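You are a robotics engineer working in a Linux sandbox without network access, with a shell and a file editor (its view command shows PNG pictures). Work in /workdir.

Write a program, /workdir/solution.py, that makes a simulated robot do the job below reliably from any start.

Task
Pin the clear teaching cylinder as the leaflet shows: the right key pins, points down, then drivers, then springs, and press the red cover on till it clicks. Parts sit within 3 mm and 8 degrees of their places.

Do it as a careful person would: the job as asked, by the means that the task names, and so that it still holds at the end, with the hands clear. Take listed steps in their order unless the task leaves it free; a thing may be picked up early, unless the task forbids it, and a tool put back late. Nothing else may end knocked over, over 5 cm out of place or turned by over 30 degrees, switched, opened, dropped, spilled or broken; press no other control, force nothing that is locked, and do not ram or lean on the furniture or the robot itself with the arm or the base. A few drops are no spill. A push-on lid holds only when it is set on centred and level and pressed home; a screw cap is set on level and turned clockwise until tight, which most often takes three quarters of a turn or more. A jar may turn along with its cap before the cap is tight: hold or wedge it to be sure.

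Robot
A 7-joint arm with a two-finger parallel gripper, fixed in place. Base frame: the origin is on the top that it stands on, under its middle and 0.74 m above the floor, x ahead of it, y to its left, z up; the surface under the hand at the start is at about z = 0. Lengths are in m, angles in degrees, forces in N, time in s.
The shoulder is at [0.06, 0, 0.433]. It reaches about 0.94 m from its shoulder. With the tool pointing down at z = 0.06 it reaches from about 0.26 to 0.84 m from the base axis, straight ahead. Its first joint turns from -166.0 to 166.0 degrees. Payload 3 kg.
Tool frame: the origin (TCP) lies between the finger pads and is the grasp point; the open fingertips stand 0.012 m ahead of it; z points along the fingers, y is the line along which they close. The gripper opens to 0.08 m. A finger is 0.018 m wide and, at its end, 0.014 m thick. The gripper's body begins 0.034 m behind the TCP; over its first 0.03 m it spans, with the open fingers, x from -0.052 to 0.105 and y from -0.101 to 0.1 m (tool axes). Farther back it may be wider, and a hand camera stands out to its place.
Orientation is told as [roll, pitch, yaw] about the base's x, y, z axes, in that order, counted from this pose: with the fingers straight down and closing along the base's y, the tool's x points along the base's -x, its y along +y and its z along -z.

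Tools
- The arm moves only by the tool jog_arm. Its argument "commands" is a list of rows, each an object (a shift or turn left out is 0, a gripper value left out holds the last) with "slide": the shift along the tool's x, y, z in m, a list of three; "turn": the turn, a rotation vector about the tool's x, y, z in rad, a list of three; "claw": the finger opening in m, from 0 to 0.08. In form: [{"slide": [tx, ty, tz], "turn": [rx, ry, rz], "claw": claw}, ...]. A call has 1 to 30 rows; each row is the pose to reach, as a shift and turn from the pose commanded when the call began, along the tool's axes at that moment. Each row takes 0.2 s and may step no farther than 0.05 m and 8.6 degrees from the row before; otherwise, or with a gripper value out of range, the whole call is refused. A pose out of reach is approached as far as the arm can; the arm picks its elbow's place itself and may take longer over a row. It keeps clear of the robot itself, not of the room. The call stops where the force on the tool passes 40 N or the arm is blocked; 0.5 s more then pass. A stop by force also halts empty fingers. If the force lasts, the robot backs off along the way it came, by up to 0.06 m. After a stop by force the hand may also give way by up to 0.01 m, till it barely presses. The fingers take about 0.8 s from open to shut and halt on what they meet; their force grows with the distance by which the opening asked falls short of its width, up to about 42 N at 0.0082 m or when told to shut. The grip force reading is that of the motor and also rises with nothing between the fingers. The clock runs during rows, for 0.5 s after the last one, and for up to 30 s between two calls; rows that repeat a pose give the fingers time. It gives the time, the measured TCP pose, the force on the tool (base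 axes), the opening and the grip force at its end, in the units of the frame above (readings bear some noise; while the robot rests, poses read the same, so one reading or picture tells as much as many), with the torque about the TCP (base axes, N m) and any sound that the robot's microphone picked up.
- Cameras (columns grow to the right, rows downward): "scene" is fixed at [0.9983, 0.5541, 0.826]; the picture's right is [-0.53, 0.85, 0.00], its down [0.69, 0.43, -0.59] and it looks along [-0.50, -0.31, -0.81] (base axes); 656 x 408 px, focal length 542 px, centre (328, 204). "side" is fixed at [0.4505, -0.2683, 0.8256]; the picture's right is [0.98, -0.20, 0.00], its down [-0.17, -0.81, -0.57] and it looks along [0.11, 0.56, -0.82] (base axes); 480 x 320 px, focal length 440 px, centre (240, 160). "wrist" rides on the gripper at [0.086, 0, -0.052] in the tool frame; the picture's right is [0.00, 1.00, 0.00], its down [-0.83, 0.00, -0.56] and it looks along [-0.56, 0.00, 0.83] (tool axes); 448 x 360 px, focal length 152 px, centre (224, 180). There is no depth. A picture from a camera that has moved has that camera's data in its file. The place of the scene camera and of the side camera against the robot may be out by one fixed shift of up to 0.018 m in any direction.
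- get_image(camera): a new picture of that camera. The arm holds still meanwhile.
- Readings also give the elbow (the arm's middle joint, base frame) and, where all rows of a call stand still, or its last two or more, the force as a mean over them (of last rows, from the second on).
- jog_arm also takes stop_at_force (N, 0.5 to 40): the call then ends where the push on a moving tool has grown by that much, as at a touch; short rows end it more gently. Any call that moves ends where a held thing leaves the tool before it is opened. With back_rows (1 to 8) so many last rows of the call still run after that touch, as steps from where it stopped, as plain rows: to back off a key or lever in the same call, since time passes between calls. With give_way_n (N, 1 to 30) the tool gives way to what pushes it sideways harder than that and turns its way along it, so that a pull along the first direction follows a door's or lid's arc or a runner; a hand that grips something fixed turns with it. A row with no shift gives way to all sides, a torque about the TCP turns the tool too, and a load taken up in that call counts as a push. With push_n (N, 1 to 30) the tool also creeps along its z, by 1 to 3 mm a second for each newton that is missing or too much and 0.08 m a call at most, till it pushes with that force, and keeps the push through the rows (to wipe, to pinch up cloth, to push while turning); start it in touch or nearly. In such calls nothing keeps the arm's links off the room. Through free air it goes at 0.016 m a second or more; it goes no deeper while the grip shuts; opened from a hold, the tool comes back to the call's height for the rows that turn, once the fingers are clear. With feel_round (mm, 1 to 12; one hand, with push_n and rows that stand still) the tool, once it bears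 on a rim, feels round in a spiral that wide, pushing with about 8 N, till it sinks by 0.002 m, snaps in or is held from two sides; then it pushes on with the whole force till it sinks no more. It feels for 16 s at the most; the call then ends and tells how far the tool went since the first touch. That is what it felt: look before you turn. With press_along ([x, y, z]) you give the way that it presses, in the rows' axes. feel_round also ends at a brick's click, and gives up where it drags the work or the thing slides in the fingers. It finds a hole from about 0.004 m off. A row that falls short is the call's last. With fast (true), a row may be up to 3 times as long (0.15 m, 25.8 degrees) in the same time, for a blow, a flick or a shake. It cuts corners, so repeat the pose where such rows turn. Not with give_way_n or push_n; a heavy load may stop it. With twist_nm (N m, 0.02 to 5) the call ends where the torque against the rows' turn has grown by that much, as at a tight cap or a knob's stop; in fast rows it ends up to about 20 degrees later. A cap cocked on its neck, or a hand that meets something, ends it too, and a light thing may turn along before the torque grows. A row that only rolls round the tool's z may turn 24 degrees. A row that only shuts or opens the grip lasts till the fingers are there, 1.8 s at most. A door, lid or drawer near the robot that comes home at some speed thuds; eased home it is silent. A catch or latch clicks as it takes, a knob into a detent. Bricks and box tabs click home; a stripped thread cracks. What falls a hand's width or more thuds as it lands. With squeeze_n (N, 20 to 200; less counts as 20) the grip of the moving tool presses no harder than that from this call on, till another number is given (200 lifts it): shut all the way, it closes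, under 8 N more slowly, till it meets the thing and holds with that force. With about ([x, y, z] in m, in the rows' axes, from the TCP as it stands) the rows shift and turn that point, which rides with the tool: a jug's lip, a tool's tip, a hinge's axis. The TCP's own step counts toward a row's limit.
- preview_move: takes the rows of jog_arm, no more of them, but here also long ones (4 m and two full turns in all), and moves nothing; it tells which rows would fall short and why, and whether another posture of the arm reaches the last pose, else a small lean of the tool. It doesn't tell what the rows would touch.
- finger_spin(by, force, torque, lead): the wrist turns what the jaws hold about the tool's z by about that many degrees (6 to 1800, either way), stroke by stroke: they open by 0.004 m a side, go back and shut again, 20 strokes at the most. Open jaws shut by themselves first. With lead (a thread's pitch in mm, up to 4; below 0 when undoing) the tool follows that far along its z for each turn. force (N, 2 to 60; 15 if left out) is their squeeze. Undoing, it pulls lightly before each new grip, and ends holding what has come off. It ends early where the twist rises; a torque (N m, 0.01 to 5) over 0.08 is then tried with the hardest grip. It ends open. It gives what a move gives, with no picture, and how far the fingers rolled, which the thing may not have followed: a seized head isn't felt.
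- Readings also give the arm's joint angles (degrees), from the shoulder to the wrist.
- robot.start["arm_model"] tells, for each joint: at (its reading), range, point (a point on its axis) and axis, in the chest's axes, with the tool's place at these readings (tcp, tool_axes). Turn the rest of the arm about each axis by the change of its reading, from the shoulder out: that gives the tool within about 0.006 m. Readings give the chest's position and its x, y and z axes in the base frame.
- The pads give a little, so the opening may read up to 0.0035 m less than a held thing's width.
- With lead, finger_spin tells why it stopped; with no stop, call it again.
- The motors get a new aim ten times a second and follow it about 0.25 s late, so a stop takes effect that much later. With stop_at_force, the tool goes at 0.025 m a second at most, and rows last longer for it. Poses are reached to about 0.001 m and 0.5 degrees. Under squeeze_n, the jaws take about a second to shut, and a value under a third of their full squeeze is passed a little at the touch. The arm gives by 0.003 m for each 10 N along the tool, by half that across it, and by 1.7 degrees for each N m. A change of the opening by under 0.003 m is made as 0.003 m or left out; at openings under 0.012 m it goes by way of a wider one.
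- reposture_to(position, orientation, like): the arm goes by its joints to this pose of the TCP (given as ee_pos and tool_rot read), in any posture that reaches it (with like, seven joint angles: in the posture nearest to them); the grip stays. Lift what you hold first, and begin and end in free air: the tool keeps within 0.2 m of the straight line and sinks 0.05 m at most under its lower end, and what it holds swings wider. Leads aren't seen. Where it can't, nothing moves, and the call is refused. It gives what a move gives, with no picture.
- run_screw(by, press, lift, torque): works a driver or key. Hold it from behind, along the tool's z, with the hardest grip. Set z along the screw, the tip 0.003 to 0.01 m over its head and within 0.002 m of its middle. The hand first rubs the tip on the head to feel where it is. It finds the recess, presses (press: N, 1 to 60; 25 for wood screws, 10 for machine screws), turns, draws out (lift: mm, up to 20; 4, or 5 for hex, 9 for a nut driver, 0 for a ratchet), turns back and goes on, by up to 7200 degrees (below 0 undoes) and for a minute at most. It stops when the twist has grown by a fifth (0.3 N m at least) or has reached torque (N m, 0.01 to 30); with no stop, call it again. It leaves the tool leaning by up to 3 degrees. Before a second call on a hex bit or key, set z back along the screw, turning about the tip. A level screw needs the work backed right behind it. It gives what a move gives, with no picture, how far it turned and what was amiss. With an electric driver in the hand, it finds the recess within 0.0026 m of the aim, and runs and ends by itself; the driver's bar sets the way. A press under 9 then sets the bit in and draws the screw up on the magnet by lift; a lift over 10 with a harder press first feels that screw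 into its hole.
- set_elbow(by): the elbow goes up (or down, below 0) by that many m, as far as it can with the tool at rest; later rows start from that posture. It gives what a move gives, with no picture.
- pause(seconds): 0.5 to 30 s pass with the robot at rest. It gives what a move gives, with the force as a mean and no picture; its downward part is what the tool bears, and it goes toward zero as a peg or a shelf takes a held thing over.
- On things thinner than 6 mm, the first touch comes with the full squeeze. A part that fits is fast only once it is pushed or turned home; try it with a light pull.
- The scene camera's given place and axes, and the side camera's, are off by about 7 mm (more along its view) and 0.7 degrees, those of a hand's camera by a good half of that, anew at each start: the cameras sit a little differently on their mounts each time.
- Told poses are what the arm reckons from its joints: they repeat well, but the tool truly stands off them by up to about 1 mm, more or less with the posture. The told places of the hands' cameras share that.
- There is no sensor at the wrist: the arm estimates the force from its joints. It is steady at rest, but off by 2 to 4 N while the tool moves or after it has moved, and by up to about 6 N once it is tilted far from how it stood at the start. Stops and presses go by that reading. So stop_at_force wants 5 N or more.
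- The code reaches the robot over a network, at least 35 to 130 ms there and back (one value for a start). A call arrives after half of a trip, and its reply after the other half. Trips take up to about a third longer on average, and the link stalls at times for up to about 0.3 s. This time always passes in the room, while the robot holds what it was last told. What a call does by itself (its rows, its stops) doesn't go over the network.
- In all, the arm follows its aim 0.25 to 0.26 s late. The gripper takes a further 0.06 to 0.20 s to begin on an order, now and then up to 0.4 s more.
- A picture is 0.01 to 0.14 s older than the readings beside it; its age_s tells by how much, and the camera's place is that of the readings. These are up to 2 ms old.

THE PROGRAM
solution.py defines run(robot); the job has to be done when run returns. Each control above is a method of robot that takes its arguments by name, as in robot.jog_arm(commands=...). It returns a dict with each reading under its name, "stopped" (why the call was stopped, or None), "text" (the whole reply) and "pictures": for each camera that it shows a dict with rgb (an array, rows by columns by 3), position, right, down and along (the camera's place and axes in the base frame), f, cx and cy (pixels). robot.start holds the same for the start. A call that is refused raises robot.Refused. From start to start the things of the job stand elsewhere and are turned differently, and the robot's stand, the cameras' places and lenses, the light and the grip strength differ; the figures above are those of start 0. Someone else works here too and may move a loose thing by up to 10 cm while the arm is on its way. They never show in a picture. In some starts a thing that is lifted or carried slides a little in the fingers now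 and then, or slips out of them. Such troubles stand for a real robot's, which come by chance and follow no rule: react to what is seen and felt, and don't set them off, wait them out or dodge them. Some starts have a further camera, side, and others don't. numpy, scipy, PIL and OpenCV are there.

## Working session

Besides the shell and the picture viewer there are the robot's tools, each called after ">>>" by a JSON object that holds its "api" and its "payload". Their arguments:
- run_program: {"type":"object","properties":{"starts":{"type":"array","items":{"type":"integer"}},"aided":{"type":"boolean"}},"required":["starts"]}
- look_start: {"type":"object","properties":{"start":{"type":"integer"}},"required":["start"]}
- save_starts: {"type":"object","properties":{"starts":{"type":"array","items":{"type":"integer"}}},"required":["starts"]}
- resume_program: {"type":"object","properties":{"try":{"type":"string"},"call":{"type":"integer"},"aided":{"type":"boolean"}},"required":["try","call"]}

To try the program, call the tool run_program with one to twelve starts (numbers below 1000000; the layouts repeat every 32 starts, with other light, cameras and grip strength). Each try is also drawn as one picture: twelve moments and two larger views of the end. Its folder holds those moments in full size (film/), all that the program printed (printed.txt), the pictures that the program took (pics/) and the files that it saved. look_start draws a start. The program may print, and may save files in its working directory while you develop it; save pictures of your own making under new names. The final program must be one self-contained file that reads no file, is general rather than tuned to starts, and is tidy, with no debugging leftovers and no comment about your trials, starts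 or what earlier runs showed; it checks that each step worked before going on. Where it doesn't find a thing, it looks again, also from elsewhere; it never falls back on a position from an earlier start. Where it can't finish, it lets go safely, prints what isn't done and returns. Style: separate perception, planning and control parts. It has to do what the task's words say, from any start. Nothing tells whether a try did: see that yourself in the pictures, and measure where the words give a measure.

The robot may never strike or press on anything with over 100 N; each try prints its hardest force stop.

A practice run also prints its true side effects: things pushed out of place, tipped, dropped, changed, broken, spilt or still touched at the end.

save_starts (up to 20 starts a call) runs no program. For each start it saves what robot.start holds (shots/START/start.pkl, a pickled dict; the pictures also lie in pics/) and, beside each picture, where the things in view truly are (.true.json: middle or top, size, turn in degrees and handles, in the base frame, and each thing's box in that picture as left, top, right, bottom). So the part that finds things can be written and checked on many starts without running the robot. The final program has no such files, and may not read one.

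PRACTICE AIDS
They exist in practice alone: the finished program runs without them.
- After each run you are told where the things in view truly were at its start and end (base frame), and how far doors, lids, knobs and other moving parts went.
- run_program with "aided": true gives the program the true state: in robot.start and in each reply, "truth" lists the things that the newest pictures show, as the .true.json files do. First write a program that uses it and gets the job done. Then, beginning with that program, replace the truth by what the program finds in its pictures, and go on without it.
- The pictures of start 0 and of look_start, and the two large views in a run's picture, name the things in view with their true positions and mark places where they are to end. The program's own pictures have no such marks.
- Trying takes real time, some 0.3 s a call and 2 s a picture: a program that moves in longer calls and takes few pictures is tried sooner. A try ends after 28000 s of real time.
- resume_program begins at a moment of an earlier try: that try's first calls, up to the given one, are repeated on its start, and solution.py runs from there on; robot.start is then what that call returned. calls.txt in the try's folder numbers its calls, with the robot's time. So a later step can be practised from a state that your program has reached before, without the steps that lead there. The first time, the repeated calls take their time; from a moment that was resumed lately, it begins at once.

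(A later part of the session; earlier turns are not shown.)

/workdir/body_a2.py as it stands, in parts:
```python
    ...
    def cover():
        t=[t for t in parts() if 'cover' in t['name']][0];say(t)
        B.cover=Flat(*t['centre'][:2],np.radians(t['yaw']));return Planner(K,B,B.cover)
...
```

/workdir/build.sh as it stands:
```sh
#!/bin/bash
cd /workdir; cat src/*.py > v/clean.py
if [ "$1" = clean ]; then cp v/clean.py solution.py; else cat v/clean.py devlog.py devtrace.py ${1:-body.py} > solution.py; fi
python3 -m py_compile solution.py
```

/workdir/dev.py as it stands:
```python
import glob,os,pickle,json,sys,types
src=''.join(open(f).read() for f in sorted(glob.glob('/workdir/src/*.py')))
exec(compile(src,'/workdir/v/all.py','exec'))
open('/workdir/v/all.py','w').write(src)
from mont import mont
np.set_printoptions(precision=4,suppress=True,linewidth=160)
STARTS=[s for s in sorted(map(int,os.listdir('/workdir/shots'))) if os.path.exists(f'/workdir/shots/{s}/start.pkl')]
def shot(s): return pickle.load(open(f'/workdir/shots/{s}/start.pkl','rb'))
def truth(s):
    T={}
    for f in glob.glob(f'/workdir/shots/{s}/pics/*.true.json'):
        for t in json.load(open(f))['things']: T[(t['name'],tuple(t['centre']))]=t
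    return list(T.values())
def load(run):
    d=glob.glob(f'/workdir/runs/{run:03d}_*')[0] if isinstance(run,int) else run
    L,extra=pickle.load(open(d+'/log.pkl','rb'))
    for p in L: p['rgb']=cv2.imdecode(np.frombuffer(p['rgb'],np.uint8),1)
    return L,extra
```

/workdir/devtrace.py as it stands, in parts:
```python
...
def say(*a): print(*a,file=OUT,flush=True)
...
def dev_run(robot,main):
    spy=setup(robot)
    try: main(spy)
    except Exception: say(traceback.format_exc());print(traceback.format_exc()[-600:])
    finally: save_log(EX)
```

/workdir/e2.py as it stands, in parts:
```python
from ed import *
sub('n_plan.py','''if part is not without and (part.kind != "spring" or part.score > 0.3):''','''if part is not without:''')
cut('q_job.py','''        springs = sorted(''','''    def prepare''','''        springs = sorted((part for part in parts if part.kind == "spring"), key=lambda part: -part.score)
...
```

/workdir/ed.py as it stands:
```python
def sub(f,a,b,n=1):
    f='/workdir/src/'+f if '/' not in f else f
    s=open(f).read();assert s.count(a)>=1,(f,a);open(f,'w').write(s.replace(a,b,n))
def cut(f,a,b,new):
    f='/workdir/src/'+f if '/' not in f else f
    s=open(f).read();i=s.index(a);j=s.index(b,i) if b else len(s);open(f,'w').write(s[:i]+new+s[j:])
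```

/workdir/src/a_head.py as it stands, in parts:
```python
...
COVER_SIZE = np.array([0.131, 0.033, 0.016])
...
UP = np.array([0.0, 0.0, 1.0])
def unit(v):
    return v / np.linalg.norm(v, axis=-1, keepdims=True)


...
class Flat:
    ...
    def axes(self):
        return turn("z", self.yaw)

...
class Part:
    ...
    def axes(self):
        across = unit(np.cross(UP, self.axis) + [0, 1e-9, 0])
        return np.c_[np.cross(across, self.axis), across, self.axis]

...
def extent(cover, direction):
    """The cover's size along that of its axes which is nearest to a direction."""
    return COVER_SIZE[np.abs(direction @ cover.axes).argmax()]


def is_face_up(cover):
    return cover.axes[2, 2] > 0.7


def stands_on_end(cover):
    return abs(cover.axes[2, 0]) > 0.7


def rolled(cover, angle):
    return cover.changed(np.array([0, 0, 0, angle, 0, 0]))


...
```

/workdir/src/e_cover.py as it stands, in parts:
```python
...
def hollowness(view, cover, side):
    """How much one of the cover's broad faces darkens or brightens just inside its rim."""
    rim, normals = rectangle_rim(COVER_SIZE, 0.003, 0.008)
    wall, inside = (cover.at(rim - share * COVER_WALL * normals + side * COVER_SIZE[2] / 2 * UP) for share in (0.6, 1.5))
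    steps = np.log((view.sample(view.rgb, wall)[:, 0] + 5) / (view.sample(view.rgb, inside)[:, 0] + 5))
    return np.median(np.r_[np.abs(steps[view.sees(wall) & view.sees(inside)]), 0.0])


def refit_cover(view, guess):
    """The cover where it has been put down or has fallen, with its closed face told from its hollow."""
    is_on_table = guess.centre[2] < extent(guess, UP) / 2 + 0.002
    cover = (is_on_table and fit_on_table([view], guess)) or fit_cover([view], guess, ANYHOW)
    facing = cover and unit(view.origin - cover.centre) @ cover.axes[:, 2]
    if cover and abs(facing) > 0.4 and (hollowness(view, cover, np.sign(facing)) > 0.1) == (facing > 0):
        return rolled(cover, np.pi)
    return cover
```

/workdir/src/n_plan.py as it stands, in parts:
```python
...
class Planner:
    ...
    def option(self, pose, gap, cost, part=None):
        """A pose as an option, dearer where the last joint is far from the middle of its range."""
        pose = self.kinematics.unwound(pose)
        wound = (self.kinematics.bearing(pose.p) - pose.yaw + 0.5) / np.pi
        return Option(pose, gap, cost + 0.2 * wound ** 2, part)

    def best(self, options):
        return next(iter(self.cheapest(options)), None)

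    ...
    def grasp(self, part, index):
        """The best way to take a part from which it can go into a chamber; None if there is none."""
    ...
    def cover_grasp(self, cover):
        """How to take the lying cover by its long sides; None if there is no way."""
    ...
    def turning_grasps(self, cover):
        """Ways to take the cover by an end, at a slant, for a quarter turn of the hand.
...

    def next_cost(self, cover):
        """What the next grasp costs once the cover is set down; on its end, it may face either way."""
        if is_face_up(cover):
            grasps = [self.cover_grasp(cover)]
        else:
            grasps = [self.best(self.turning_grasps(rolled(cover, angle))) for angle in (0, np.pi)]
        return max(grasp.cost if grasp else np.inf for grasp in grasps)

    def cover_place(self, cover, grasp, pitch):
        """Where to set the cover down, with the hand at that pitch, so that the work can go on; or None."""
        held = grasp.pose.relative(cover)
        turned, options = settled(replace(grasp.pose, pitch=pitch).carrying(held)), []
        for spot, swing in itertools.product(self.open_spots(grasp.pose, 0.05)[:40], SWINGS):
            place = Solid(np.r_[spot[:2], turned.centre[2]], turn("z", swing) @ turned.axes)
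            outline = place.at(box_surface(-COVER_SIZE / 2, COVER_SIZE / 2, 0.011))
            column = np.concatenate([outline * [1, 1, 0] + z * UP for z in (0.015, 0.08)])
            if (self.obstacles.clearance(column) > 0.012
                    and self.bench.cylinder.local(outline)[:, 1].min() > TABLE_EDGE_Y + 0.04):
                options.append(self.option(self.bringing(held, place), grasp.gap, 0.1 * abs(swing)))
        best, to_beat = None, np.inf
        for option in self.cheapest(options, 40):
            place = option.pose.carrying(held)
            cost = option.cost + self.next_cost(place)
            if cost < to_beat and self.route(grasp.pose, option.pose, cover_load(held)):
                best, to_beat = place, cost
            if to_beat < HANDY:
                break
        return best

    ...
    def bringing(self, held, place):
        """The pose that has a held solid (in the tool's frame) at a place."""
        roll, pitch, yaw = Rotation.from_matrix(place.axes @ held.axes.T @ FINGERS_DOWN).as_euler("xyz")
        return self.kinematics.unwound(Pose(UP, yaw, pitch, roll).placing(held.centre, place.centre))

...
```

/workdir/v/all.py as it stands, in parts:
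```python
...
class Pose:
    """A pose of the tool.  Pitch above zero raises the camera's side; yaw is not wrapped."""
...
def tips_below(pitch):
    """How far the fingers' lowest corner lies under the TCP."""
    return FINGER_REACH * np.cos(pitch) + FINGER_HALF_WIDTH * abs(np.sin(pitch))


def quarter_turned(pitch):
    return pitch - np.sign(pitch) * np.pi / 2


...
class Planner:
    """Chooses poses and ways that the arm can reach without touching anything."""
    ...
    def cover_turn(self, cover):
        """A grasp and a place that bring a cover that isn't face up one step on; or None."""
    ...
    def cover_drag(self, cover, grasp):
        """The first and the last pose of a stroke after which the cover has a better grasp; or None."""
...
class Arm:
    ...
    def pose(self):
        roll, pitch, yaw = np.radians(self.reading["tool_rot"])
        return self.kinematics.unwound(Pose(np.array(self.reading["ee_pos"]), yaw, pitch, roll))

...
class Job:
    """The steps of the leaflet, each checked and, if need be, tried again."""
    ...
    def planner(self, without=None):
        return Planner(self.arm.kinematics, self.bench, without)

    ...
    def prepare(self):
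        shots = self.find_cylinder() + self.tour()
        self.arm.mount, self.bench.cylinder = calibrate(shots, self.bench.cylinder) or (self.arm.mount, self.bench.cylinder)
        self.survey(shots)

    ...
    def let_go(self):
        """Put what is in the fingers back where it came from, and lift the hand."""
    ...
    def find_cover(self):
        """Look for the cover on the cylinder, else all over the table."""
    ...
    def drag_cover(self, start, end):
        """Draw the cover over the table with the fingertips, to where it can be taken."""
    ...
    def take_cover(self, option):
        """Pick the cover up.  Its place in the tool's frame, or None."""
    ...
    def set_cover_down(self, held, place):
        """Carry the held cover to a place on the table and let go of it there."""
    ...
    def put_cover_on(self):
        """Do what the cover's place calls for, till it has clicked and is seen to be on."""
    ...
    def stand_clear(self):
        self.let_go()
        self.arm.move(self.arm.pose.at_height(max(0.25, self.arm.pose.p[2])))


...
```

```bash
cd /workdir; python3 - <<'E'
from ed import *
cut('n_plan.py','    def next_cost(self, cover):','    def cover_place','')
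sub('n_plan.py',"""                options.append(self.option(self.bringing(held, place), grasp.gap, 0.1 * abs(swing)))
""","""                pose = self.bringing(held, place)
                cost = 0.1 * abs(pose.yaw - grasp.pose.yaw) + 0.5 * np.linalg.norm(pose.p - grasp.pose.p)
                options.append(self.option(pose, grasp.gap, cost))
""")
sub('n_plan.py',"""            cost = option.cost + self.next_cost(place)
""","""            after = self.cover_grasp(place) if is_face_up(place) else self.best(self.turning_grasps(place))
            cost = option.cost + after.cost if after else np.inf
""")
cut('e_cover.py',"    facing = cover and unit(view.origin",None,'''    if cover is None or stands_on_end(cover):
        return cover
    facing = unit(view.origin - cover.centre) @ cover.axes[:, 2]
    if abs(facing) > 0.4 and (hollowness(view, cover, np.sign(facing)) > 0.12) == (facing > 0):
        return rolled(cover, np.pi)
    return cover


''')
E
(python3 t87.py 0 > v/a.txt 2>&1 & python3 t87.py 1 > v/b.txt 2>&1; wait); cat v/a.txt v/b.txt
cat > body_r.py <<'E'
def main(robot):
    job=Job(robot);job.steps=[]
    job.prepare()
    job.put_cover_on();job.stand_clear();print('done')
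def run(robot): dev_run(robot,main)
E
./build.sh body_r.py
```

```text
1 down(0.28 -0.06) [-20>-20 sw0 c1.6 own25] down(0.30 0.03) [-22>68 sw0 c0.8 own25] end(-0.30 -0.06) [-45>45 sw-90 c0.4 own23] up(-0.30 -0.03) cost 0.04 14s
1 side(0.28 -0.07) [-20>-20 sw0 c1.5 own19] side(0.27 0.03) [-22>68 sw135 c0.8 own13] end(0.30 -0.03) [-45>45 sw-135 c0.0 own23] up(-0.30 -0.06) cost 0.04 13s
13 down(0.31 -0.06) [-22>68 sw90 c1.6 own25] end(0.21 -0.06) [-45>45 sw0 c0.0 own23] up(0.21 -0.09) cost 0.03 7s
13 side(0.28 -0.01) [-10>-10 sw0 c0.4 own23] side(0.24 -0.12) [30>-60 sw-135 c0.6 own13] end(0.24 0.00) [-45>45 sw-90 c0.0 own23] up(0.24 -0.03) cost 0.01 9s
15 down(0.24 0.01) [-22>68 sw45 c1.0 own25] end(0.21 -0.06) [-45>45 sw45 c0.0 own23] up(0.24 -0.03) cost 0.03 4s
15 side(0.27 0.04) [-22>68 sw-135 c1.6 own13] end(0.24 0.03) [-45>45 sw90 c0.0 own23] up(0.24 -0.06) cost 0.03 5s
17 down(0.25 -0.11) [30>-60 sw45 c0.4 own25] end(0.24 -0.18) [-45>45 sw-180 c0.2 own23] up(0.24 -0.12) cost 0.00 4s
17 side(0.25 -0.13) [30>-60 sw90 c0.4 own13] end(0.21 -0.15) [-45>45 sw-90 c0.1 own23] up(0.24 -0.06) cost 0.01 4s
21 down(0.24 0.05) drag drag [30>-60 sw135 c0.5 own25] end(-0.30 -0.06) [68>-22 sw45 c0.6 own25] up(-0.27 -0.12) cost 0.04 22s
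21 side(0.24 0.06) drag [-10>-10 sw45 c0.5 own23] side(-0.30 -0.12) [37>-53 sw90 c0.3 own12] end(0.27 -0.15) [-45>45 sw-0 c0.0 own23] up(-0.30 -0.12) cost 0.47 17s
4 down(0.29 0.04) drag [-10>-10 sw-45 c0.4 own25] down(0.24 -0.03) [30>-60 sw-45 c0.5 own25] end(-0.30 -0.03) [68>-22 sw-0 c0.6 own25] up(-0.27 -0.09) cost 0.05 6s
4 side(0.27 0.05) [-10>-10 sw45 c3.4 own23] side(0.27 0.03) [30>-60 sw135 c0.5 own13] end(0.24 -0.15) [-45>45 sw45 c0.1 own23] up(-0.27 -0.15) cost 0.00 19s
10 down(0.24 -0.12) [0>0 sw0 c0.0 own25] down(0.27 -0.09) [30>-60 sw-45 c0.4 own25] end(0.21 -0.03) [68>-22 sw0 c0.6 own25] up(0.24 0.00) cost 0.01 3s
10 side(0.22 -0.09) [0>-0 sw0 c0.0 own25] side(0.24 -0.06) [37>-53 sw-90 c0.4 own12] end(0.21 0.00) [-45>45 sw0 c0.1 own23] up(0.24 -0.03) cost 0.04 4s
14 down(0.25 -0.11) [37>-53 sw0 c0.3 own25] end(0.24 -0.03) [68>-22 sw0 c0.6 own25] up(0.24 0.03) cost 0.02 2s
14 side(0.25 -0.13) [-22>68 sw0 c0.9 own13] end(-0.30 -0.18) [68>-22 sw45 c0.6 own25] up(0.27 -0.12) cost 0.01 6s
16 down(0.23 -0.03) [30>-60 sw-45 c0.4 own25] end(-0.30 -0.18) [68>-22 sw45 c0.6 own25] up(-0.27 -0.12) cost 0.03 4s
16 side(0.25 -0.04) [30>-60 sw-135 c0.4 own13] end(0.24 0.03) [-45>45 sw45 c0.0 own23] up(0.24 -0.00) cost 0.04 8s
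20 down(0.31 -0.15) [37>-53 sw45 c0.3 own25] end(0.27 -0.18) [68>-22 sw90 c0.6 own25] up(0.30 -0.15) cost 0.03 2s
20 side(0.30 -0.18) [37>-53 sw-0 c0.3 own12] end(0.21 -0.15) [-45>45 sw-45 c0.1 own23] up(0.24 -0.15) cost 0.02 9s
38 down(0.26 0.06) [30>-60 sw180 c0.5 own25] end(0.24 0.00) [62>-28 sw0 c0.7 own25] up(0.27 0.06) cost 0.02 7s
38 side(0.31 0.04) [37>-53 sw135 c0.4 own12] end(0.30 -0.06) [-45>45 sw-45 c0.0 own23] up(0.30 -0.03) cost 0.01 7s
8 down(0.30 0.05) [-22>68 sw90 c1.3 own25] end(-0.30 -0.00) [-45>45 sw-180 c0.0 own23] up(0.27 0.03) cost 1.07 22s
8 side(0.23 0.05) [0>-0 sw-45 c0.0 own25] side(0.21 0.06) [37>-53 sw45 c0.4 own12] end(0.27 -0.03) [-45>45 sw0 c0.0 own23] up(-0.30 0.03) cost 2.48 14s
```

>>> {"api": "resume_program", "payload": {"try": "025_start51", "call": 395, "aided": true}}

```text
start 51: the program ran to its end; ended at 661 s after 1 calls; force stops 0; side effects: none; picture: runs/026_start51/film.png
truly, at the start (base frame, m): green key pin middle [0.635, 0.247, 0.014], turned -17.0 degrees; brass driver pin middle [0.428, -0.006, 0.015], turned 34.0 degrees; pin spring middle [0.725, 0.338, 0.012], turned -125.0 degrees; red key pin middle [0.485, 0.175, 0.015], turned 45.0 degrees; brass driver pin middle [0.405, 0.029, 0.015], turned 34.0 degrees; pin spring middle [0.623, 0.347, 0.016], turned 43.0 degrees; purple key pin middle [0.657, 0.206, 0.017], turned -107.0 degrees; brass driver pin middle [0.382, 0.064, 0.015], turned 34.0 degrees; pin spring middle [0.594, 0.27, 0.012], turned -103.0 degrees; yellow key pin middle [0.516, 0.206, 0.017], turned 45.0 degrees; brass driver pin middle [0.359, 0.099, 0.015], turned 34.0 degrees; pin spring middle [0.566, 0.409, 0.016], turned 43.0 degrees; blue key pin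 middle [0.568, 0.089, 0.016], turned -71.0 degrees; brass driver pin middle [0.265, 0.236, 0.011], turned 162.0 degrees; pin spring middle [0.376, 0.37, 0.012], turned -168.0 degrees; red spring cover middle [0.66, 0.501, 0.008], turned 20.0 degrees
truly, at the end (base frame, m): green key pin middle [0.414, 0.25, 0.067], turned 66.0 degrees; brass driver pin middle [0.43, 0.264, 0.092], turned -32.0 degrees; pin spring middle [0.414, 0.249, 0.115], turned -43.0 degrees; red key pin middle [0.429, 0.264, 0.07], turned 40.0 degrees; brass driver pin middle [0.474, 0.308, 0.092], turned -57.0 degrees; pin spring middle [0.444, 0.279, 0.115], turned 119.0 degrees; purple key pin middle [0.444, 0.279, 0.064], turned -17.0 degrees; brass driver pin middle [0.459, 0.294, 0.092], turned 124.0 degrees; pin spring middle [0.474, 0.308, 0.115], turned -179.0 degrees; yellow key pin middle [0.459, 0.294, 0.069], turned 44.0 degrees; brass driver pin middle [0.445, 0.279, 0.092], turned 129.0 degrees; pin spring middle [0.459, 0.294, 0.115], turned 95.0 degrees; blue key pin middle [0.474, 0.309, 0.066], turned 55.0 degrees; brass driver pin middle [0.414, 0.25, 0.092], turned 122.0 degrees; pin spring middle [0.429, 0.264, 0.115], turned -159.0 degrees; red spring cover middle [0.656, 0.504, 0.008], turned -7.0 degrees
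un
    try: main(spy)
         ~~~~^^^^^
  File "solution.py", line 2261, in main
    job.prepare()
    ~~~~~~~~~~~^^
  File "solution.py", line 2220, in g
    try: r=f(self,*a,**k)
           ~^^^^^^^^^^^^^
  File "solution.py", line 1805, in prepare
    shots = self.find_cylinder() + self.tour()
            ~~~~~~~~~~~~~~~~~~^^
  File "solution.py", line 2220, in g
    try: r=f(self,*a,**k)
           ~^^^^^^^^^^^^^
  File "solution.py", line 1738, in find_cylinder
    room = [View(arm.robot.start["pictures"]["scene"])]
                 ~~~~~~~~~~~~~~~~~~~~~~~~~~~^^^^^^^^^
KeyError: 'scene'
```

```bash
cd /workdir; cat > body_r.py <<'E'
def main(robot):
    robot.start=dict(robot.start,pictures={'scene':robot.get_image(camera='scene')['pictures']['scene']})
    job=Job(robot);job.steps=[]
    job.prepare()
    job.put_cover_on();job.stand_clear();print('done')
def run(robot): dev_run(robot,main)
E
./build.sh body_r.py; tail -8 solution.py
```

```text
    except Exception: say(traceback.format_exc());print(traceback.format_exc()[-600:])
    finally: save_log(EX)
def main(robot):
    robot.start=dict(robot.start,pictures={'scene':robot.get_image(camera='scene')['pictures']['scene']})
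    job=Job(robot);job.steps=[]
    job.prepare()
    job.put_cover_on();job.stand_clear();print('done')
def run(robot): dev_run(robot,main)
```

>>> {"api": "resume_program", "payload": {"try": "025_start51", "call": 395, "aided": true}}

```text
start 51: the program ran to its end; ended at 848 s after 106 calls; force stops 0; side effects: none; picture: runs/027_start51/film.png
truly, at the start (base frame, m): green key pin middle [0.635, 0.247, 0.014], turned -17.0 degrees; brass driver pin middle [0.428, -0.006, 0.015], turned 34.0 degrees; pin spring middle [0.725, 0.338, 0.012], turned -125.0 degrees; red key pin middle [0.485, 0.175, 0.015], turned 45.0 degrees; brass driver pin middle [0.405, 0.029, 0.015], turned 34.0 degrees; pin spring middle [0.623, 0.347, 0.016], turned 43.0 degrees; purple key pin middle [0.657, 0.206, 0.017], turned -107.0 degrees; brass driver pin middle [0.382, 0.064, 0.015], turned 34.0 degrees; pin spring middle [0.594, 0.27, 0.012], turned -103.0 degrees; yellow key pin middle [0.516, 0.206, 0.017], turned 45.0 degrees; brass driver pin middle [0.359, 0.099, 0.015], turned 34.0 degrees; pin spring middle [0.566, 0.409, 0.016], turned 43.0 degrees; blue key pin middle [0.568, 0.089, 0.016], turned -71.0 degrees; brass driver pin middle [0.265, 0.236, 0.011], turned 162.0 degrees; pin spring middle [0.376, 0.37, 0.012], turned -168.0 degrees; red spring cover middle [0.66, 0.501, 0.008], turned 20.0 degrees
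truly, at the end (base frame, m): green key pin middle [0.414, 0.25, 0.067], turned 66.0 degrees; brass driver pin middle [0.43, 0.264, 0.092], turned -32.0 degrees; pin spring middle [0.414, 0.249, 0.115], turned -43.0 degrees; red key pin middle [0.429, 0.264, 0.07], turned 40.0 degrees; brass driver pin middle [0.474, 0.308, 0.092], turned -57.0 degrees; pin spring middle [0.444, 0.28, 0.115], turned 119.0 degrees; purple key pin middle [0.444, 0.279, 0.064], turned -17.0 degrees; brass driver pin middle [0.459, 0.294, 0.092], turned 124.0 degrees; pin spring middle [0.474, 0.308, 0.115], turned -179.0 degrees; yellow key pin middle [0.459, 0.294, 0.069], turned 44.0 degrees; brass driver pin middle [0.445, 0.279, 0.092], turned 129.0 degrees; pin spring middle [0.459, 0.294, 0.115], turned 95.0 degrees; blue key pin middle [0.474, 0.309, 0.066], turned 55.0 degrees; brass driver pin middle [0.414, 0.25, 0.092], turned 122.0 degrees; red spring cover middle [0.444, 0.279, 0.128], turned 45.0 degrees; teaching cylinder middle [0.429, 0.264, 0.064], turned 45.0 degrees
solution.py:2121: UserWarning: Gimbal lock detected. Setting third angle to zero since it is not possible to uniquely determine all angles.
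  self.set_cover_down(held, place)
done
```

```bash
cd /workdir; cut -c1-300 runs/027_start51/out.txt | grep -v "^ *move #"; grep -h "heard\|left the" runs/027_start51/spy.txt | cut -c1-90,200-400
```

```text
  circle_cylinder #2-15 F(459.8 280.2 44.0) [] -> [4]
 find_cylinder #1-15 -> [4]
 tour #15-36 -> [8]
 survey #36-36 [12] -> None F(444.2 279.3 44.7) S(655.8 504.3 8.4|-0.1 0.1 173.3) 1 2 orange(454.6 143.4 13.5 0.52) pink(567.9 185.7 22.5 0.31)
prepare #1-36 -> None
   approach_cover #36-39 P(654.5 504.5 17.8|-7 -10 0) 0.0480 -> None S(656.1 503.8 8.5|179.9 0.3 173.2) true [0.656, 0.504, 0.008] yaw -7.0 tilt 180 z [0.0, 0.016]
  take_cover #36-39 opt[None P(654.5 504.5 17.8|-7 -10 0) g48] -> None
  let_go #39-40 -> None
 move_cover #36-40 -> None
   approach_cover #40-44 P(607.0 509.7 16.7|-7 -22 0) 0.0480 -> P(608.8 509.2 16.6|-7 -22 0) S(657.9 503.5 8.4|180.0 0.4 173.3) true [0.656, 0.504, 0.008] yaw -7.0 tilt 180 z [0.0, 0.016]
  take_cover #40-47 opt[None P(607.0 509.7 16.7|-7 -22 0) g48] -> S(-43.2 -0.1 25.6|0.0 21.4 -0.1)
   see_held_cover #52-52 -> S(-42.0 0.0 27.7|0.0 23.6 -0.1)  on cyl S(240.2 -27.8 100.7|-3.9 -87.6 -92.7) S(634.6 428.3 100.7|-3.9 -87.6 -48.1) true [0.635, 0.428, 0.102] yaw 133.0 tilt 87 z [0.036, 0.168]
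  set_cover_down #47-56 S(-43.2 -0.1 25.6|0.0 21.4 -0.1) S(636.0 426.6 65.5|-51.9 -90.0 0.0) -> None
  let_go #56-57 -> None
 move_cover #40-57 -> None
   approach_cover #57-62 P(630.6 433.6 115.0|128 62 0) 0.0480 -> P(631.8 432.8 114.3|129 62 0) S(637.3 425.9 64.8|-171.9 -89.9 120.5) true [0.637, 0.426, 0.066] yaw -81.0 tilt 90 z [0.0, 0.131]
  take_cover #57-65 opt[None P(630.6 433.6 115.0|128 62 0) g48] -> S(-40.2 0.5 31.7|-180.0 28.0 0.1)
   see_held_cover #70-70 -> S(-40.4 0.4 31.5|-180.0 28.2 0.0)  on cyl S(270.6 59.4 42.6|0.2 -0.1 -96.8) S(594.9 511.7 42.6|0.2 -0.1 -52.1) true [0.596, 0.511, 0.043] yaw 128.0 tilt 0 z [0.035, 0.051]
  set_cover_down #65-74 S(-40.2 0.5 31.7|-180.0 28.0 0.1) S(594.1 511.7 8.0|0.0 -0.0 -51.9) -> None
  let_go #74-75 -> None
 move_cover #57-75 -> None
   approach_cover #75-78 P(594.1 511.7 16.0|128 0 0) 0.0480 -> P(595.8 511.3 16.2|128 0 0) S(595.8 511.3 8.2|0.0 -0.1 -51.8) true [0.596, 0.511, 0.008] yaw 128.0 tilt 0 z [0.0, 0.016]
  take_cover #75-81 opt[None P(594.1 511.7 16.0|128 0 0) g48] -> S(0.2 0.1 8.2|-180.0 0.2 0.2)
   see_held_cover #84-84 -> S(0.2 0.1 8.3|-180.0 0.1 0.2)  on cyl S(0.3 -54.4 172.9|-0.1 -0.1 179.8) S(482.7 240.8 172.9|-0.1 -0.1 -135.5) true [0.483, 0.241, 0.173] yaw 45.0 tilt 0 z [0.165, 0.181]
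   check_cylinder #84-84  -> None F(444.0 278.9 44.6)
   see_held_cover #88-88 -> S(0.2 0.0 8.3|-180.0 0.0 0.2)  on cyl S(0.0 0.3 129.6|0.1 -0.1 179.9) S(443.8 279.2 129.6|0.1 -0.1 -135.5) true [0.444, 0.279, 0.129] yaw 45.0 tilt 0 z [0.121, 0.138]
  seat_cover #81-90 S(0.2 0.1 8.2|-180.0 0.2 0.2) -> None
  let_go #90-91 -> None
 move_cover #75-91 -> None
 find_cover #91-93 -> None S(444.3 279.6 129.6|0.0 0.3 44.8) true [0.444, 0.279, 0.129] yaw 45.0 tilt 0 z [0.121, 0.137]
  lower #95-96 P(444.3 279.6 133.6|45 0 0) -> False P(445.5 279.7 150.0|45 -0 0) [-0.8, 1.1, 0.5] 
  lower #97-98 P(444.3 279.6 133.6|45 0 0) -> False P(445.1 279.2 149.9|44 0 -0) [-0.9, -0.2, 0.3] 
  lower #99-100 P(444.3 279.6 133.6|45 0 0) -> False P(444.5 279.8 148.7|45 0 -0) [-0.7, 0.0, 0.0] 
 press_cover #93-101 -> None
 find_cover #101-104 -> None S(444.3 279.3 128.4|0.3 0.3 44.7) true [0.444, 0.279, 0.128] yaw 45.0 tilt 0 z [0.12, 0.136]
put_cover_on #36-104 -> None
 let_go #104-105 -> None
stand_clear #104-106 -> None
100 jog put_cover_on/press_cover/lower/move 842.5 [0.4445, 0.2798, 0.1487] [-0.1, 0.0, 44.in row 18: the force on the tool changed by as much as was asked; the commanded po
```

View /workdir/runs/027_start51/film.png

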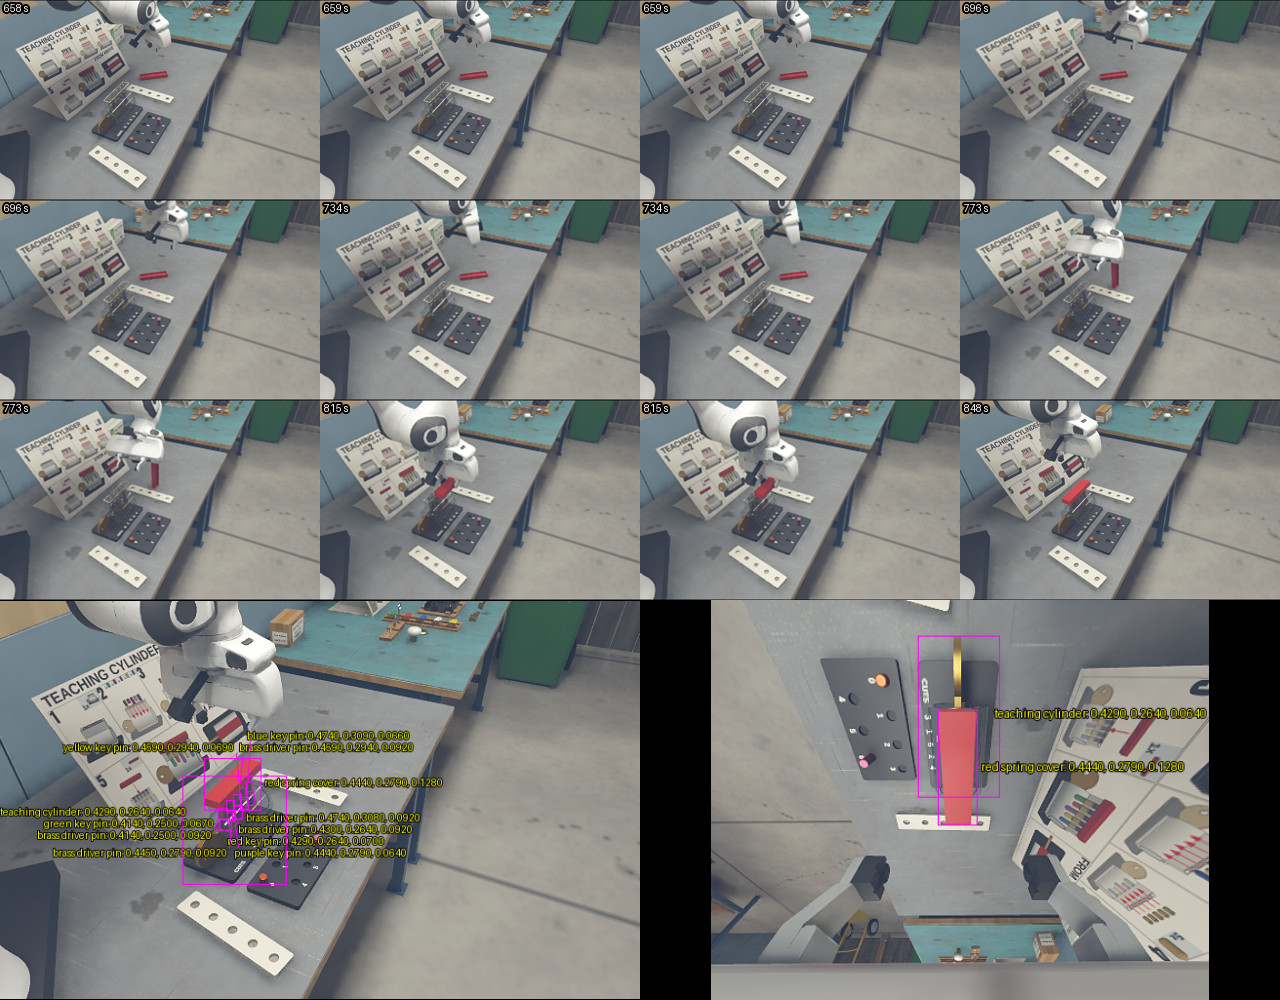

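```bash
cd /workdir; cat > body_t.py <<'E'
def main(robot):
    job=Job(robot);job.steps=[]
    job.prepare()
    side=int(abs(robot.start['ee_pos'][0])*1e4)%3
    say('WRONG STATE',['down','side','side2'][side])
    orig=Planner.turning_grasps
    def odd(self,cover):
        if not stands_on_end(cover): return orig(self,cover)
        top=[-cover.axes[:,2],cover.axes[:,1],-cover.axes[:,1]][side];o=[]
        for slant in np.radians([45,37,30,-22,-28]):
            point=cover.centre+(COVER_SIZE[0]/2-.016)*UP+(tips_below(slant)+.002-extent(cover,top)/2)*top
            pitch=quarter_turned(slant);pose=Pose(point,np.arctan2(top[1],top[0])+np.pi*(pitch<0),pitch)
            o.append(self.option(pose,extent(cover,pose.axes[:,1])+.015,abs(slant-np.pi/4)/2))
        return o
    Planner.turning_grasps=odd
    for i in range(8):
        c=job.bench.cover
        if c is None: job.find_cover();continue
        if not is_face_up(c) and not stands_on_end(c): break
        r=job.planner(c).cover_turn(c)
        if r is None: job.drag_cover(*job.planner(c).cover_drag(c,None));continue
        h=job.take_cover(r[0])
        if h: job.set_cover_down(h,r[1])
        job.let_go()
    Planner.turning_grasps=orig
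    say('NOW');job.bench.cover=None
    job.put_cover_on();job.stand_clear();print('done')
def run(robot): dev_run(robot,main)
E
./build.sh body_t.py; python3 - <<'E'
from data import *
print({s:int(abs(shot(s)['ee_pos'][0])*1e4)%3 for s in STARTS})
E
```

```text
{0: 2, 1: 0, 2: 2, 3: 0, 4: 1, 5: 2, 7: 0, 8: 1, 9: 1, 10: 0, 11: 1, 12: 2, 13: 2, 14: 0, 15: 1, 16: 2, 17: 1, 18: 2, 19: 1, 20: 2, 21: 1, 38: 1}
```

>>> {"api": "run_program", "payload": {"starts": [49,14,17,20,8], "aided": true}}

```text
start 49: the program ran to its end; ended at 34 s after 22 calls; force stops 0; side effects: none; picture: runs/028_start49/film.png
truly, at the start (base frame, m): green key pin middle [0.24, 0.54, 0.018], turned -137.0 degrees; brass driver pin middle [0.398, 0.714, 0.015], turned -142.0 degrees; pin spring middle [0.065, 0.511, 0.012], turned -142.0 degrees; red key pin middle [0.305, 0.6, 0.015], turned -137.0 degrees; brass driver pin middle [0.424, 0.681, 0.015], turned -142.0 degrees; pin spring middle [0.15, 0.465, 0.016], turned -135.0 degrees; purple key pin middle [0.254, 0.621, 0.021], turned -137.0 degrees; brass driver pin middle [0.45, 0.648, 0.015], turned -142.0 degrees; pin spring middle [0.199, 0.487, 0.012], turned 28.0 degrees; yellow key pin middle [0.273, 0.57, 0.017], turned -137.0 degrees; brass driver pin middle [0.476, 0.615, 0.015], turned -142.0 degrees; pin spring middle [0.245, 0.412, 0.012], turned 64.0 degrees; blue key pin middle [0.216, 0.683, 0.016], turned 48.0 degrees; brass driver pin middle [0.5, 0.505, 0.011], turned 49.0 degrees; pin spring middle [0.394, 0.347, 0.012], turned -112.0 degrees; red spring cover middle [0.043, 0.407, 0.008], turned -102.0 degrees
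truly, at the end (base frame, m): green key pin middle [0.24, 0.54, 0.018], turned -137.0 degrees; brass driver pin middle [0.398, 0.714, 0.015], turned -142.0 degrees; pin spring middle [0.065, 0.511, 0.012], turned -142.0 degrees; red key pin middle [0.305, 0.6, 0.015], turned -137.0 degrees; brass driver pin middle [0.424, 0.681, 0.015], turned -142.0 degrees; pin spring middle [0.15, 0.465, 0.016], turned -135.0 degrees; purple key pin middle [0.254, 0.621, 0.021], turned -137.0 degrees; brass driver pin middle [0.45, 0.648, 0.015], turned -142.0 degrees; pin spring middle [0.199, 0.487, 0.012], turned 28.0 degrees; yellow key pin middle [0.273, 0.57, 0.017], turned -137.0 degrees; brass driver pin middle [0.476, 0.615, 0.015], turned -142.0 degrees; pin spring middle [0.245, 0.412, 0.012], turned 64.0 degrees; blue key pin middle [0.216, 0.683, 0.016], turned 48.0 degrees; brass driver pin middle [0.5, 0.505, 0.011], turned 49.0 degrees; pin spring middle [0.394, 0.347, 0.012], turned -112.0 degrees; red spring cover middle [0.043, 0.407, 0.008], turned -102.0 degrees
 "solution.py", line 2256, in dev_run
    try: main(spy)
         ~~~~^^^^^
  File "solution.py", line 2261, in main
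    job.prepare()
    ~~~~~~~~~~~^^
  File "solution.py", line 2220, in g
    try: r=f(self,*a,**k)
           ~^^^^^^^^^^^^^
  File "solution.py", line 1805, in prepare
    shots = self.find_cylinder() + self.tour()
            ~~~~~~~~~~~~~~~~~~^^
  File "solution.py", line 2220, in g
    try: r=f(self,*a,**k)
           ~^^^^^^^^^^^^^
  File "solution.py", line 1748, in find_cylinder
    raise GaveUp("the cylinder was not found")
<run_path>.GaveUp: the cylinder was not found

start 14: the program ran to its end; ended at 267 s after 151 calls; force stops 0; side effects: none; picture: runs/028_start14/film.png
truly, at the start (base frame, m): green key pin middle [0.566, 0.269, 0.018], turned 47.0 degrees; brass driver pin middle [0.424, 0.046, 0.015], turned 44.0 degrees; pin spring middle [0.725, 0.237, 0.012], turned -34.0 degrees; red key pin middle [0.507, 0.204, 0.015], turned 47.0 degrees; brass driver pin middle [0.395, 0.077, 0.015], turned 44.0 degrees; pin spring middle [0.685, 0.305, 0.012], turned -168.0 degrees; purple key pin middle [0.607, 0.126, 0.017], turned 116.0 degrees; brass driver pin middle [0.366, 0.107, 0.015], turned 44.0 degrees; pin spring middle [0.598, 0.343, 0.016], turned 45.0 degrees; yellow key pin middle [0.537, 0.237, 0.017], turned 47.0 degrees; brass driver pin middle [0.337, 0.137, 0.015], turned 44.0 degrees; pin spring middle [0.568, 0.373, 0.016], turned 45.0 degrees; blue key pin middle [0.549, 0.082, 0.016], turned 50.0 degrees; brass driver pin middle [0.242, 0.241, 0.011], turned -15.0 degrees; pin spring middle [0.507, 0.441, 0.007], turned -149.0 degrees; red spring cover middle [0.707, 0.368, 0.008], turned 123.0 degrees
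truly, at the end (base frame, m): green key pin middle [0.566, 0.269, 0.018], turned 47.0 degrees; brass driver pin middle [0.424, 0.046, 0.015], turned 44.0 degrees; pin spring middle [0.725, 0.237, 0.012], turned -34.0 degrees; red key pin middle [0.507, 0.204, 0.015], turned 47.0 degrees; brass driver pin middle [0.395, 0.077, 0.015], turned 44.0 degrees; pin spring middle [0.685, 0.305, 0.012], turned -168.0 degrees; purple key pin middle [0.607, 0.126, 0.017], turned 116.0 degrees; brass driver pin middle [0.366, 0.107, 0.015], turned 44.0 degrees; pin spring middle [0.598, 0.343, 0.016], turned 45.0 degrees; yellow key pin middle [0.537, 0.237, 0.017], turned 47.0 degrees; brass driver pin middle [0.337, 0.137, 0.015], turned 44.0 degrees; pin spring middle [0.568, 0.373, 0.016], turned 45.0 degrees; blue key pin middle [0.549, 0.082, 0.016], turned 50.0 degrees; brass driver pin middle [0.242, 0.241, 0.011], turned -15.0 degrees; pin spring middle [0.507, 0.441, 0.007], turned -149.0 degrees; red spring cover middle [0.446, 0.283, 0.129], turned 45.0 degrees
solution.py:2281: UserWarning: Gimbal lock detected. Setting third angle to zero since it is not possible to uniquely determine all angles.
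  if h: job.set_cover_down(h,r[1])
solution.py:2121: UserWarning: Gimbal lock detected. Setting third angle to zero since it is not possible to uniquely determine all angles.
  self.set_cover_down(held, place)
done

start 17: the program ran to its end; ended at 455 s after 247 calls; force stops 1, the hardest at 40 N; side effects: none; picture: runs/028_start17/film.png
truly, at the start (base frame, m): green key pin middle [0.24, 0.54, 0.018], turned -137.0 degrees; brass driver pin middle [0.398, 0.714, 0.015], turned -142.0 degrees; pin spring middle [0.065, 0.511, 0.012], turned -142.0 degrees; red key pin middle [0.305, 0.6, 0.015], turned -137.0 degrees; brass driver pin middle [0.424, 0.681, 0.015], turned -142.0 degrees; pin spring middle [0.15, 0.465, 0.016], turned -135.0 degrees; purple key pin middle [0.254, 0.621, 0.021], turned -137.0 degrees; brass driver pin middle [0.45, 0.648, 0.015], turned -142.0 degrees; pin spring middle [0.199, 0.487, 0.012], turned 28.0 degrees; yellow key pin middle [0.273, 0.57, 0.017], turned -137.0 degrees; brass driver pin middle [0.476, 0.615, 0.015], turned -142.0 degrees; pin spring middle [0.245, 0.412, 0.012], turned 64.0 degrees; blue key pin middle [0.216, 0.683, 0.016], turned 48.0 degrees; brass driver pin middle [0.5, 0.505, 0.011], turned 49.0 degrees; pin spring middle [0.394, 0.347, 0.012], turned -112.0 degrees; red spring cover middle [0.043, 0.407, 0.008], turned -102.0 degrees
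truly, at the end (base frame, m): green key pin middle [0.24, 0.54, 0.018], turned -137.0 degrees; brass driver pin middle [0.398, 0.714, 0.015], turned -142.0 degrees; pin spring middle [0.065, 0.511, 0.012], turned -142.0 degrees; red key pin middle [0.305, 0.6, 0.015], turned -137.0 degrees; brass driver pin middle [0.424, 0.681, 0.015], turned -142.0 degrees; pin spring middle [0.15, 0.465, 0.016], turned -135.0 degrees; purple key pin middle [0.254, 0.621, 0.021], turned -137.0 degrees; brass driver pin middle [0.45, 0.648, 0.015], turned -142.0 degrees; pin spring middle [0.199, 0.487, 0.012], turned 28.0 degrees; yellow key pin middle [0.273, 0.57, 0.017], turned -137.0 degrees; brass driver pin middle [0.476, 0.615, 0.015], turned -142.0 degrees; pin spring middle [0.245, 0.412, 0.012], turned 64.0 degrees; blue key pin middle [0.216, 0.683, 0.016], turned 48.0 degrees; brass driver pin middle [0.5, 0.505, 0.011], turned 49.0 degrees; pin spring middle [0.394, 0.347, 0.012], turned -112.0 degrees; red spring cover middle [0.332, 0.495, 0.129], turned -135.0 degrees
solution.py:2281: UserWarning: Gimbal lock detected. Setting third angle to zero since it is not possible to uniquely determine all angles.
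  if h: job.set_cover_down(h,r[1])
solution.py:2121: UserWarning: Gimbal lock detected. Setting third angle to zero since it is not possible to uniquely determine all angles.
  self.set_cover_down(held, place)
done

start 20: the program ran to its end; ended at 173 s after 102 calls; force stops 0; side effects: none; picture: runs/028_start20/film.png
truly, at the start (base frame, m): green key pin middle [0.483, 0.271, 0.018], turned -179.0 degrees; brass driver pin middle [0.731, 0.254, 0.015], turned 171.0 degrees; pin spring middle [0.365, 0.362, 0.007], turned 177.0 degrees; red key pin middle [0.571, 0.271, 0.015], turned -179.0 degrees; brass driver pin middle [0.725, 0.212, 0.015], turned 171.0 degrees; pin spring middle [0.267, 0.2, 0.012], turned 171.0 degrees; purple key pin middle [0.526, 0.36, 0.017], turned 99.0 degrees; brass driver pin middle [0.719, 0.17, 0.015], turned 171.0 degrees; pin spring middle [0.385, 0.23, 0.016], turned 180.0 degrees; yellow key pin middle [0.527, 0.271, 0.017], turned -179.0 degrees; brass driver pin middle [0.712, 0.129, 0.015], turned 171.0 degrees; pin spring middle [0.36, 0.061, 0.012], turned -108.0 degrees; blue key pin middle [0.689, 0.309, 0.016], turned -61.0 degrees; brass driver pin middle [0.706, 0.087, 0.015], turned 171.0 degrees; pin spring middle [0.466, 0.016, 0.012], turned 94.0 degrees; red spring cover middle [0.243, 0.319, 0.008], turned -113.0 degrees
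truly, at the end (base frame, m): green key pin middle [0.483, 0.271, 0.018], turned -179.0 degrees; brass driver pin middle [0.731, 0.254, 0.015], turned 171.0 degrees; pin spring middle [0.365, 0.362, 0.007], turned 177.0 degrees; red key pin middle [0.571, 0.271, 0.015], turned -179.0 degrees; brass driver pin middle [0.725, 0.212, 0.015], turned 171.0 degrees; pin spring middle [0.267, 0.2, 0.012], turned 171.0 degrees; purple key pin middle [0.526, 0.36, 0.017], turned 99.0 degrees; brass driver pin middle [0.719, 0.17, 0.015], turned 171.0 degrees; pin spring middle [0.385, 0.23, 0.016], turned 180.0 degrees; yellow key pin middle [0.527, 0.271, 0.017], turned -179.0 degrees; brass driver pin middle [0.712, 0.129, 0.015], turned 171.0 degrees; pin spring middle [0.36, 0.061, 0.012], turned -108.0 degrees; blue key pin middle [0.689, 0.309, 0.016], turned -61.0 degrees; brass driver pin middle [0.706, 0.087, 0.015], turned 171.0 degrees; pin spring middle [0.466, 0.016, 0.012], turned 94.0 degrees; red spring cover middle [0.264, 0.346, 0.066], turned 111.0 degrees
solution.py:2281: UserWarning: Gimbal lock detected. Setting third angle to zero since it is not possible to uniquely determine all angles.
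  if h: job.set_cover_down(h,r[1])
Traceback (most recent call last):
  File "solution.py", line 2256, in dev_run
    try: main(spy)
         ~~~~^^^^^
  File "solution.py", line 2279, in main
    if r is None: job.drag_cover(*job.planner(c).cover_drag(c,None));continue
                  ~~~~~~~~~~~~~~^^^^^^^^^^^^^^^^^^^^^^^^^^^^^^^^^^^^
TypeError: <run_path>.Job.drag_cover() argument after * must be an iterable, not NoneType

start 8: the program ran to its end; ended at 364 s after 200 calls; force stops 0; side effects: none; picture: runs/028_start8/film.png
truly, at the start (base frame, m): green key pin middle [0.616, 0.237, 0.018], turned 43.0 degrees; brass driver pin middle [0.432, 0.024, 0.015], turned 24.0 degrees; pin spring middle [0.718, 0.177, 0.012], turned -20.0 degrees; red key pin middle [0.552, 0.177, 0.015], turned 43.0 degrees; brass driver pin middle [0.415, 0.063, 0.015], turned 24.0 degrees; pin spring middle [0.698, 0.313, 0.016], turned 45.0 degrees; purple key pin middle [0.65, 0.106, 0.017], turned 96.0 degrees; brass driver pin middle [0.399, 0.101, 0.015], turned 24.0 degrees; pin spring middle [0.668, 0.343, 0.016], turned 45.0 degrees; yellow key pin middle [0.584, 0.207, 0.017], turned 43.0 degrees; brass driver pin middle [0.382, 0.14, 0.015], turned 24.0 degrees; pin spring middle [0.479, 0.365, 0.012], turned 144.0 degrees; blue key pin middle [0.561, 0.024, 0.016], turned -117.0 degrees; brass driver pin middle [0.365, 0.178, 0.015], turned 24.0 degrees; pin spring middle [0.511, 0.449, 0.012], turned -169.0 degrees; red spring cover middle [0.653, 0.513, 0.008], turned -7.0 degrees
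truly, at the end (base frame, m): green key pin middle [0.616, 0.237, 0.018], turned 43.0 degrees; brass driver pin middle [0.432, 0.024, 0.015], turned 24.0 degrees; pin spring middle [0.718, 0.177, 0.012], turned -20.0 degrees; red key pin middle [0.552, 0.177, 0.015], turned 43.0 degrees; brass driver pin middle [0.415, 0.063, 0.015], turned 24.0 degrees; pin spring middle [0.698, 0.313, 0.016], turned 45.0 degrees; purple key pin middle [0.65, 0.106, 0.017], turned 96.0 degrees; brass driver pin middle [0.399, 0.101, 0.015], turned 24.0 degrees; pin spring middle [0.668, 0.343, 0.016], turned 45.0 degrees; yellow key pin middle [0.584, 0.207, 0.017], turned 43.0 degrees; brass driver pin middle [0.382, 0.14, 0.015], turned 24.0 degrees; pin spring middle [0.479, 0.365, 0.012], turned 144.0 degrees; blue key pin middle [0.561, 0.024, 0.016], turned -117.0 degrees; brass driver pin middle [0.365, 0.178, 0.015], turned 24.0 degrees; pin spring middle [0.511, 0.449, 0.012], turned -169.0 degrees; red spring cover middle [0.516, 0.283, 0.129], turned 45.0 degrees
done
```

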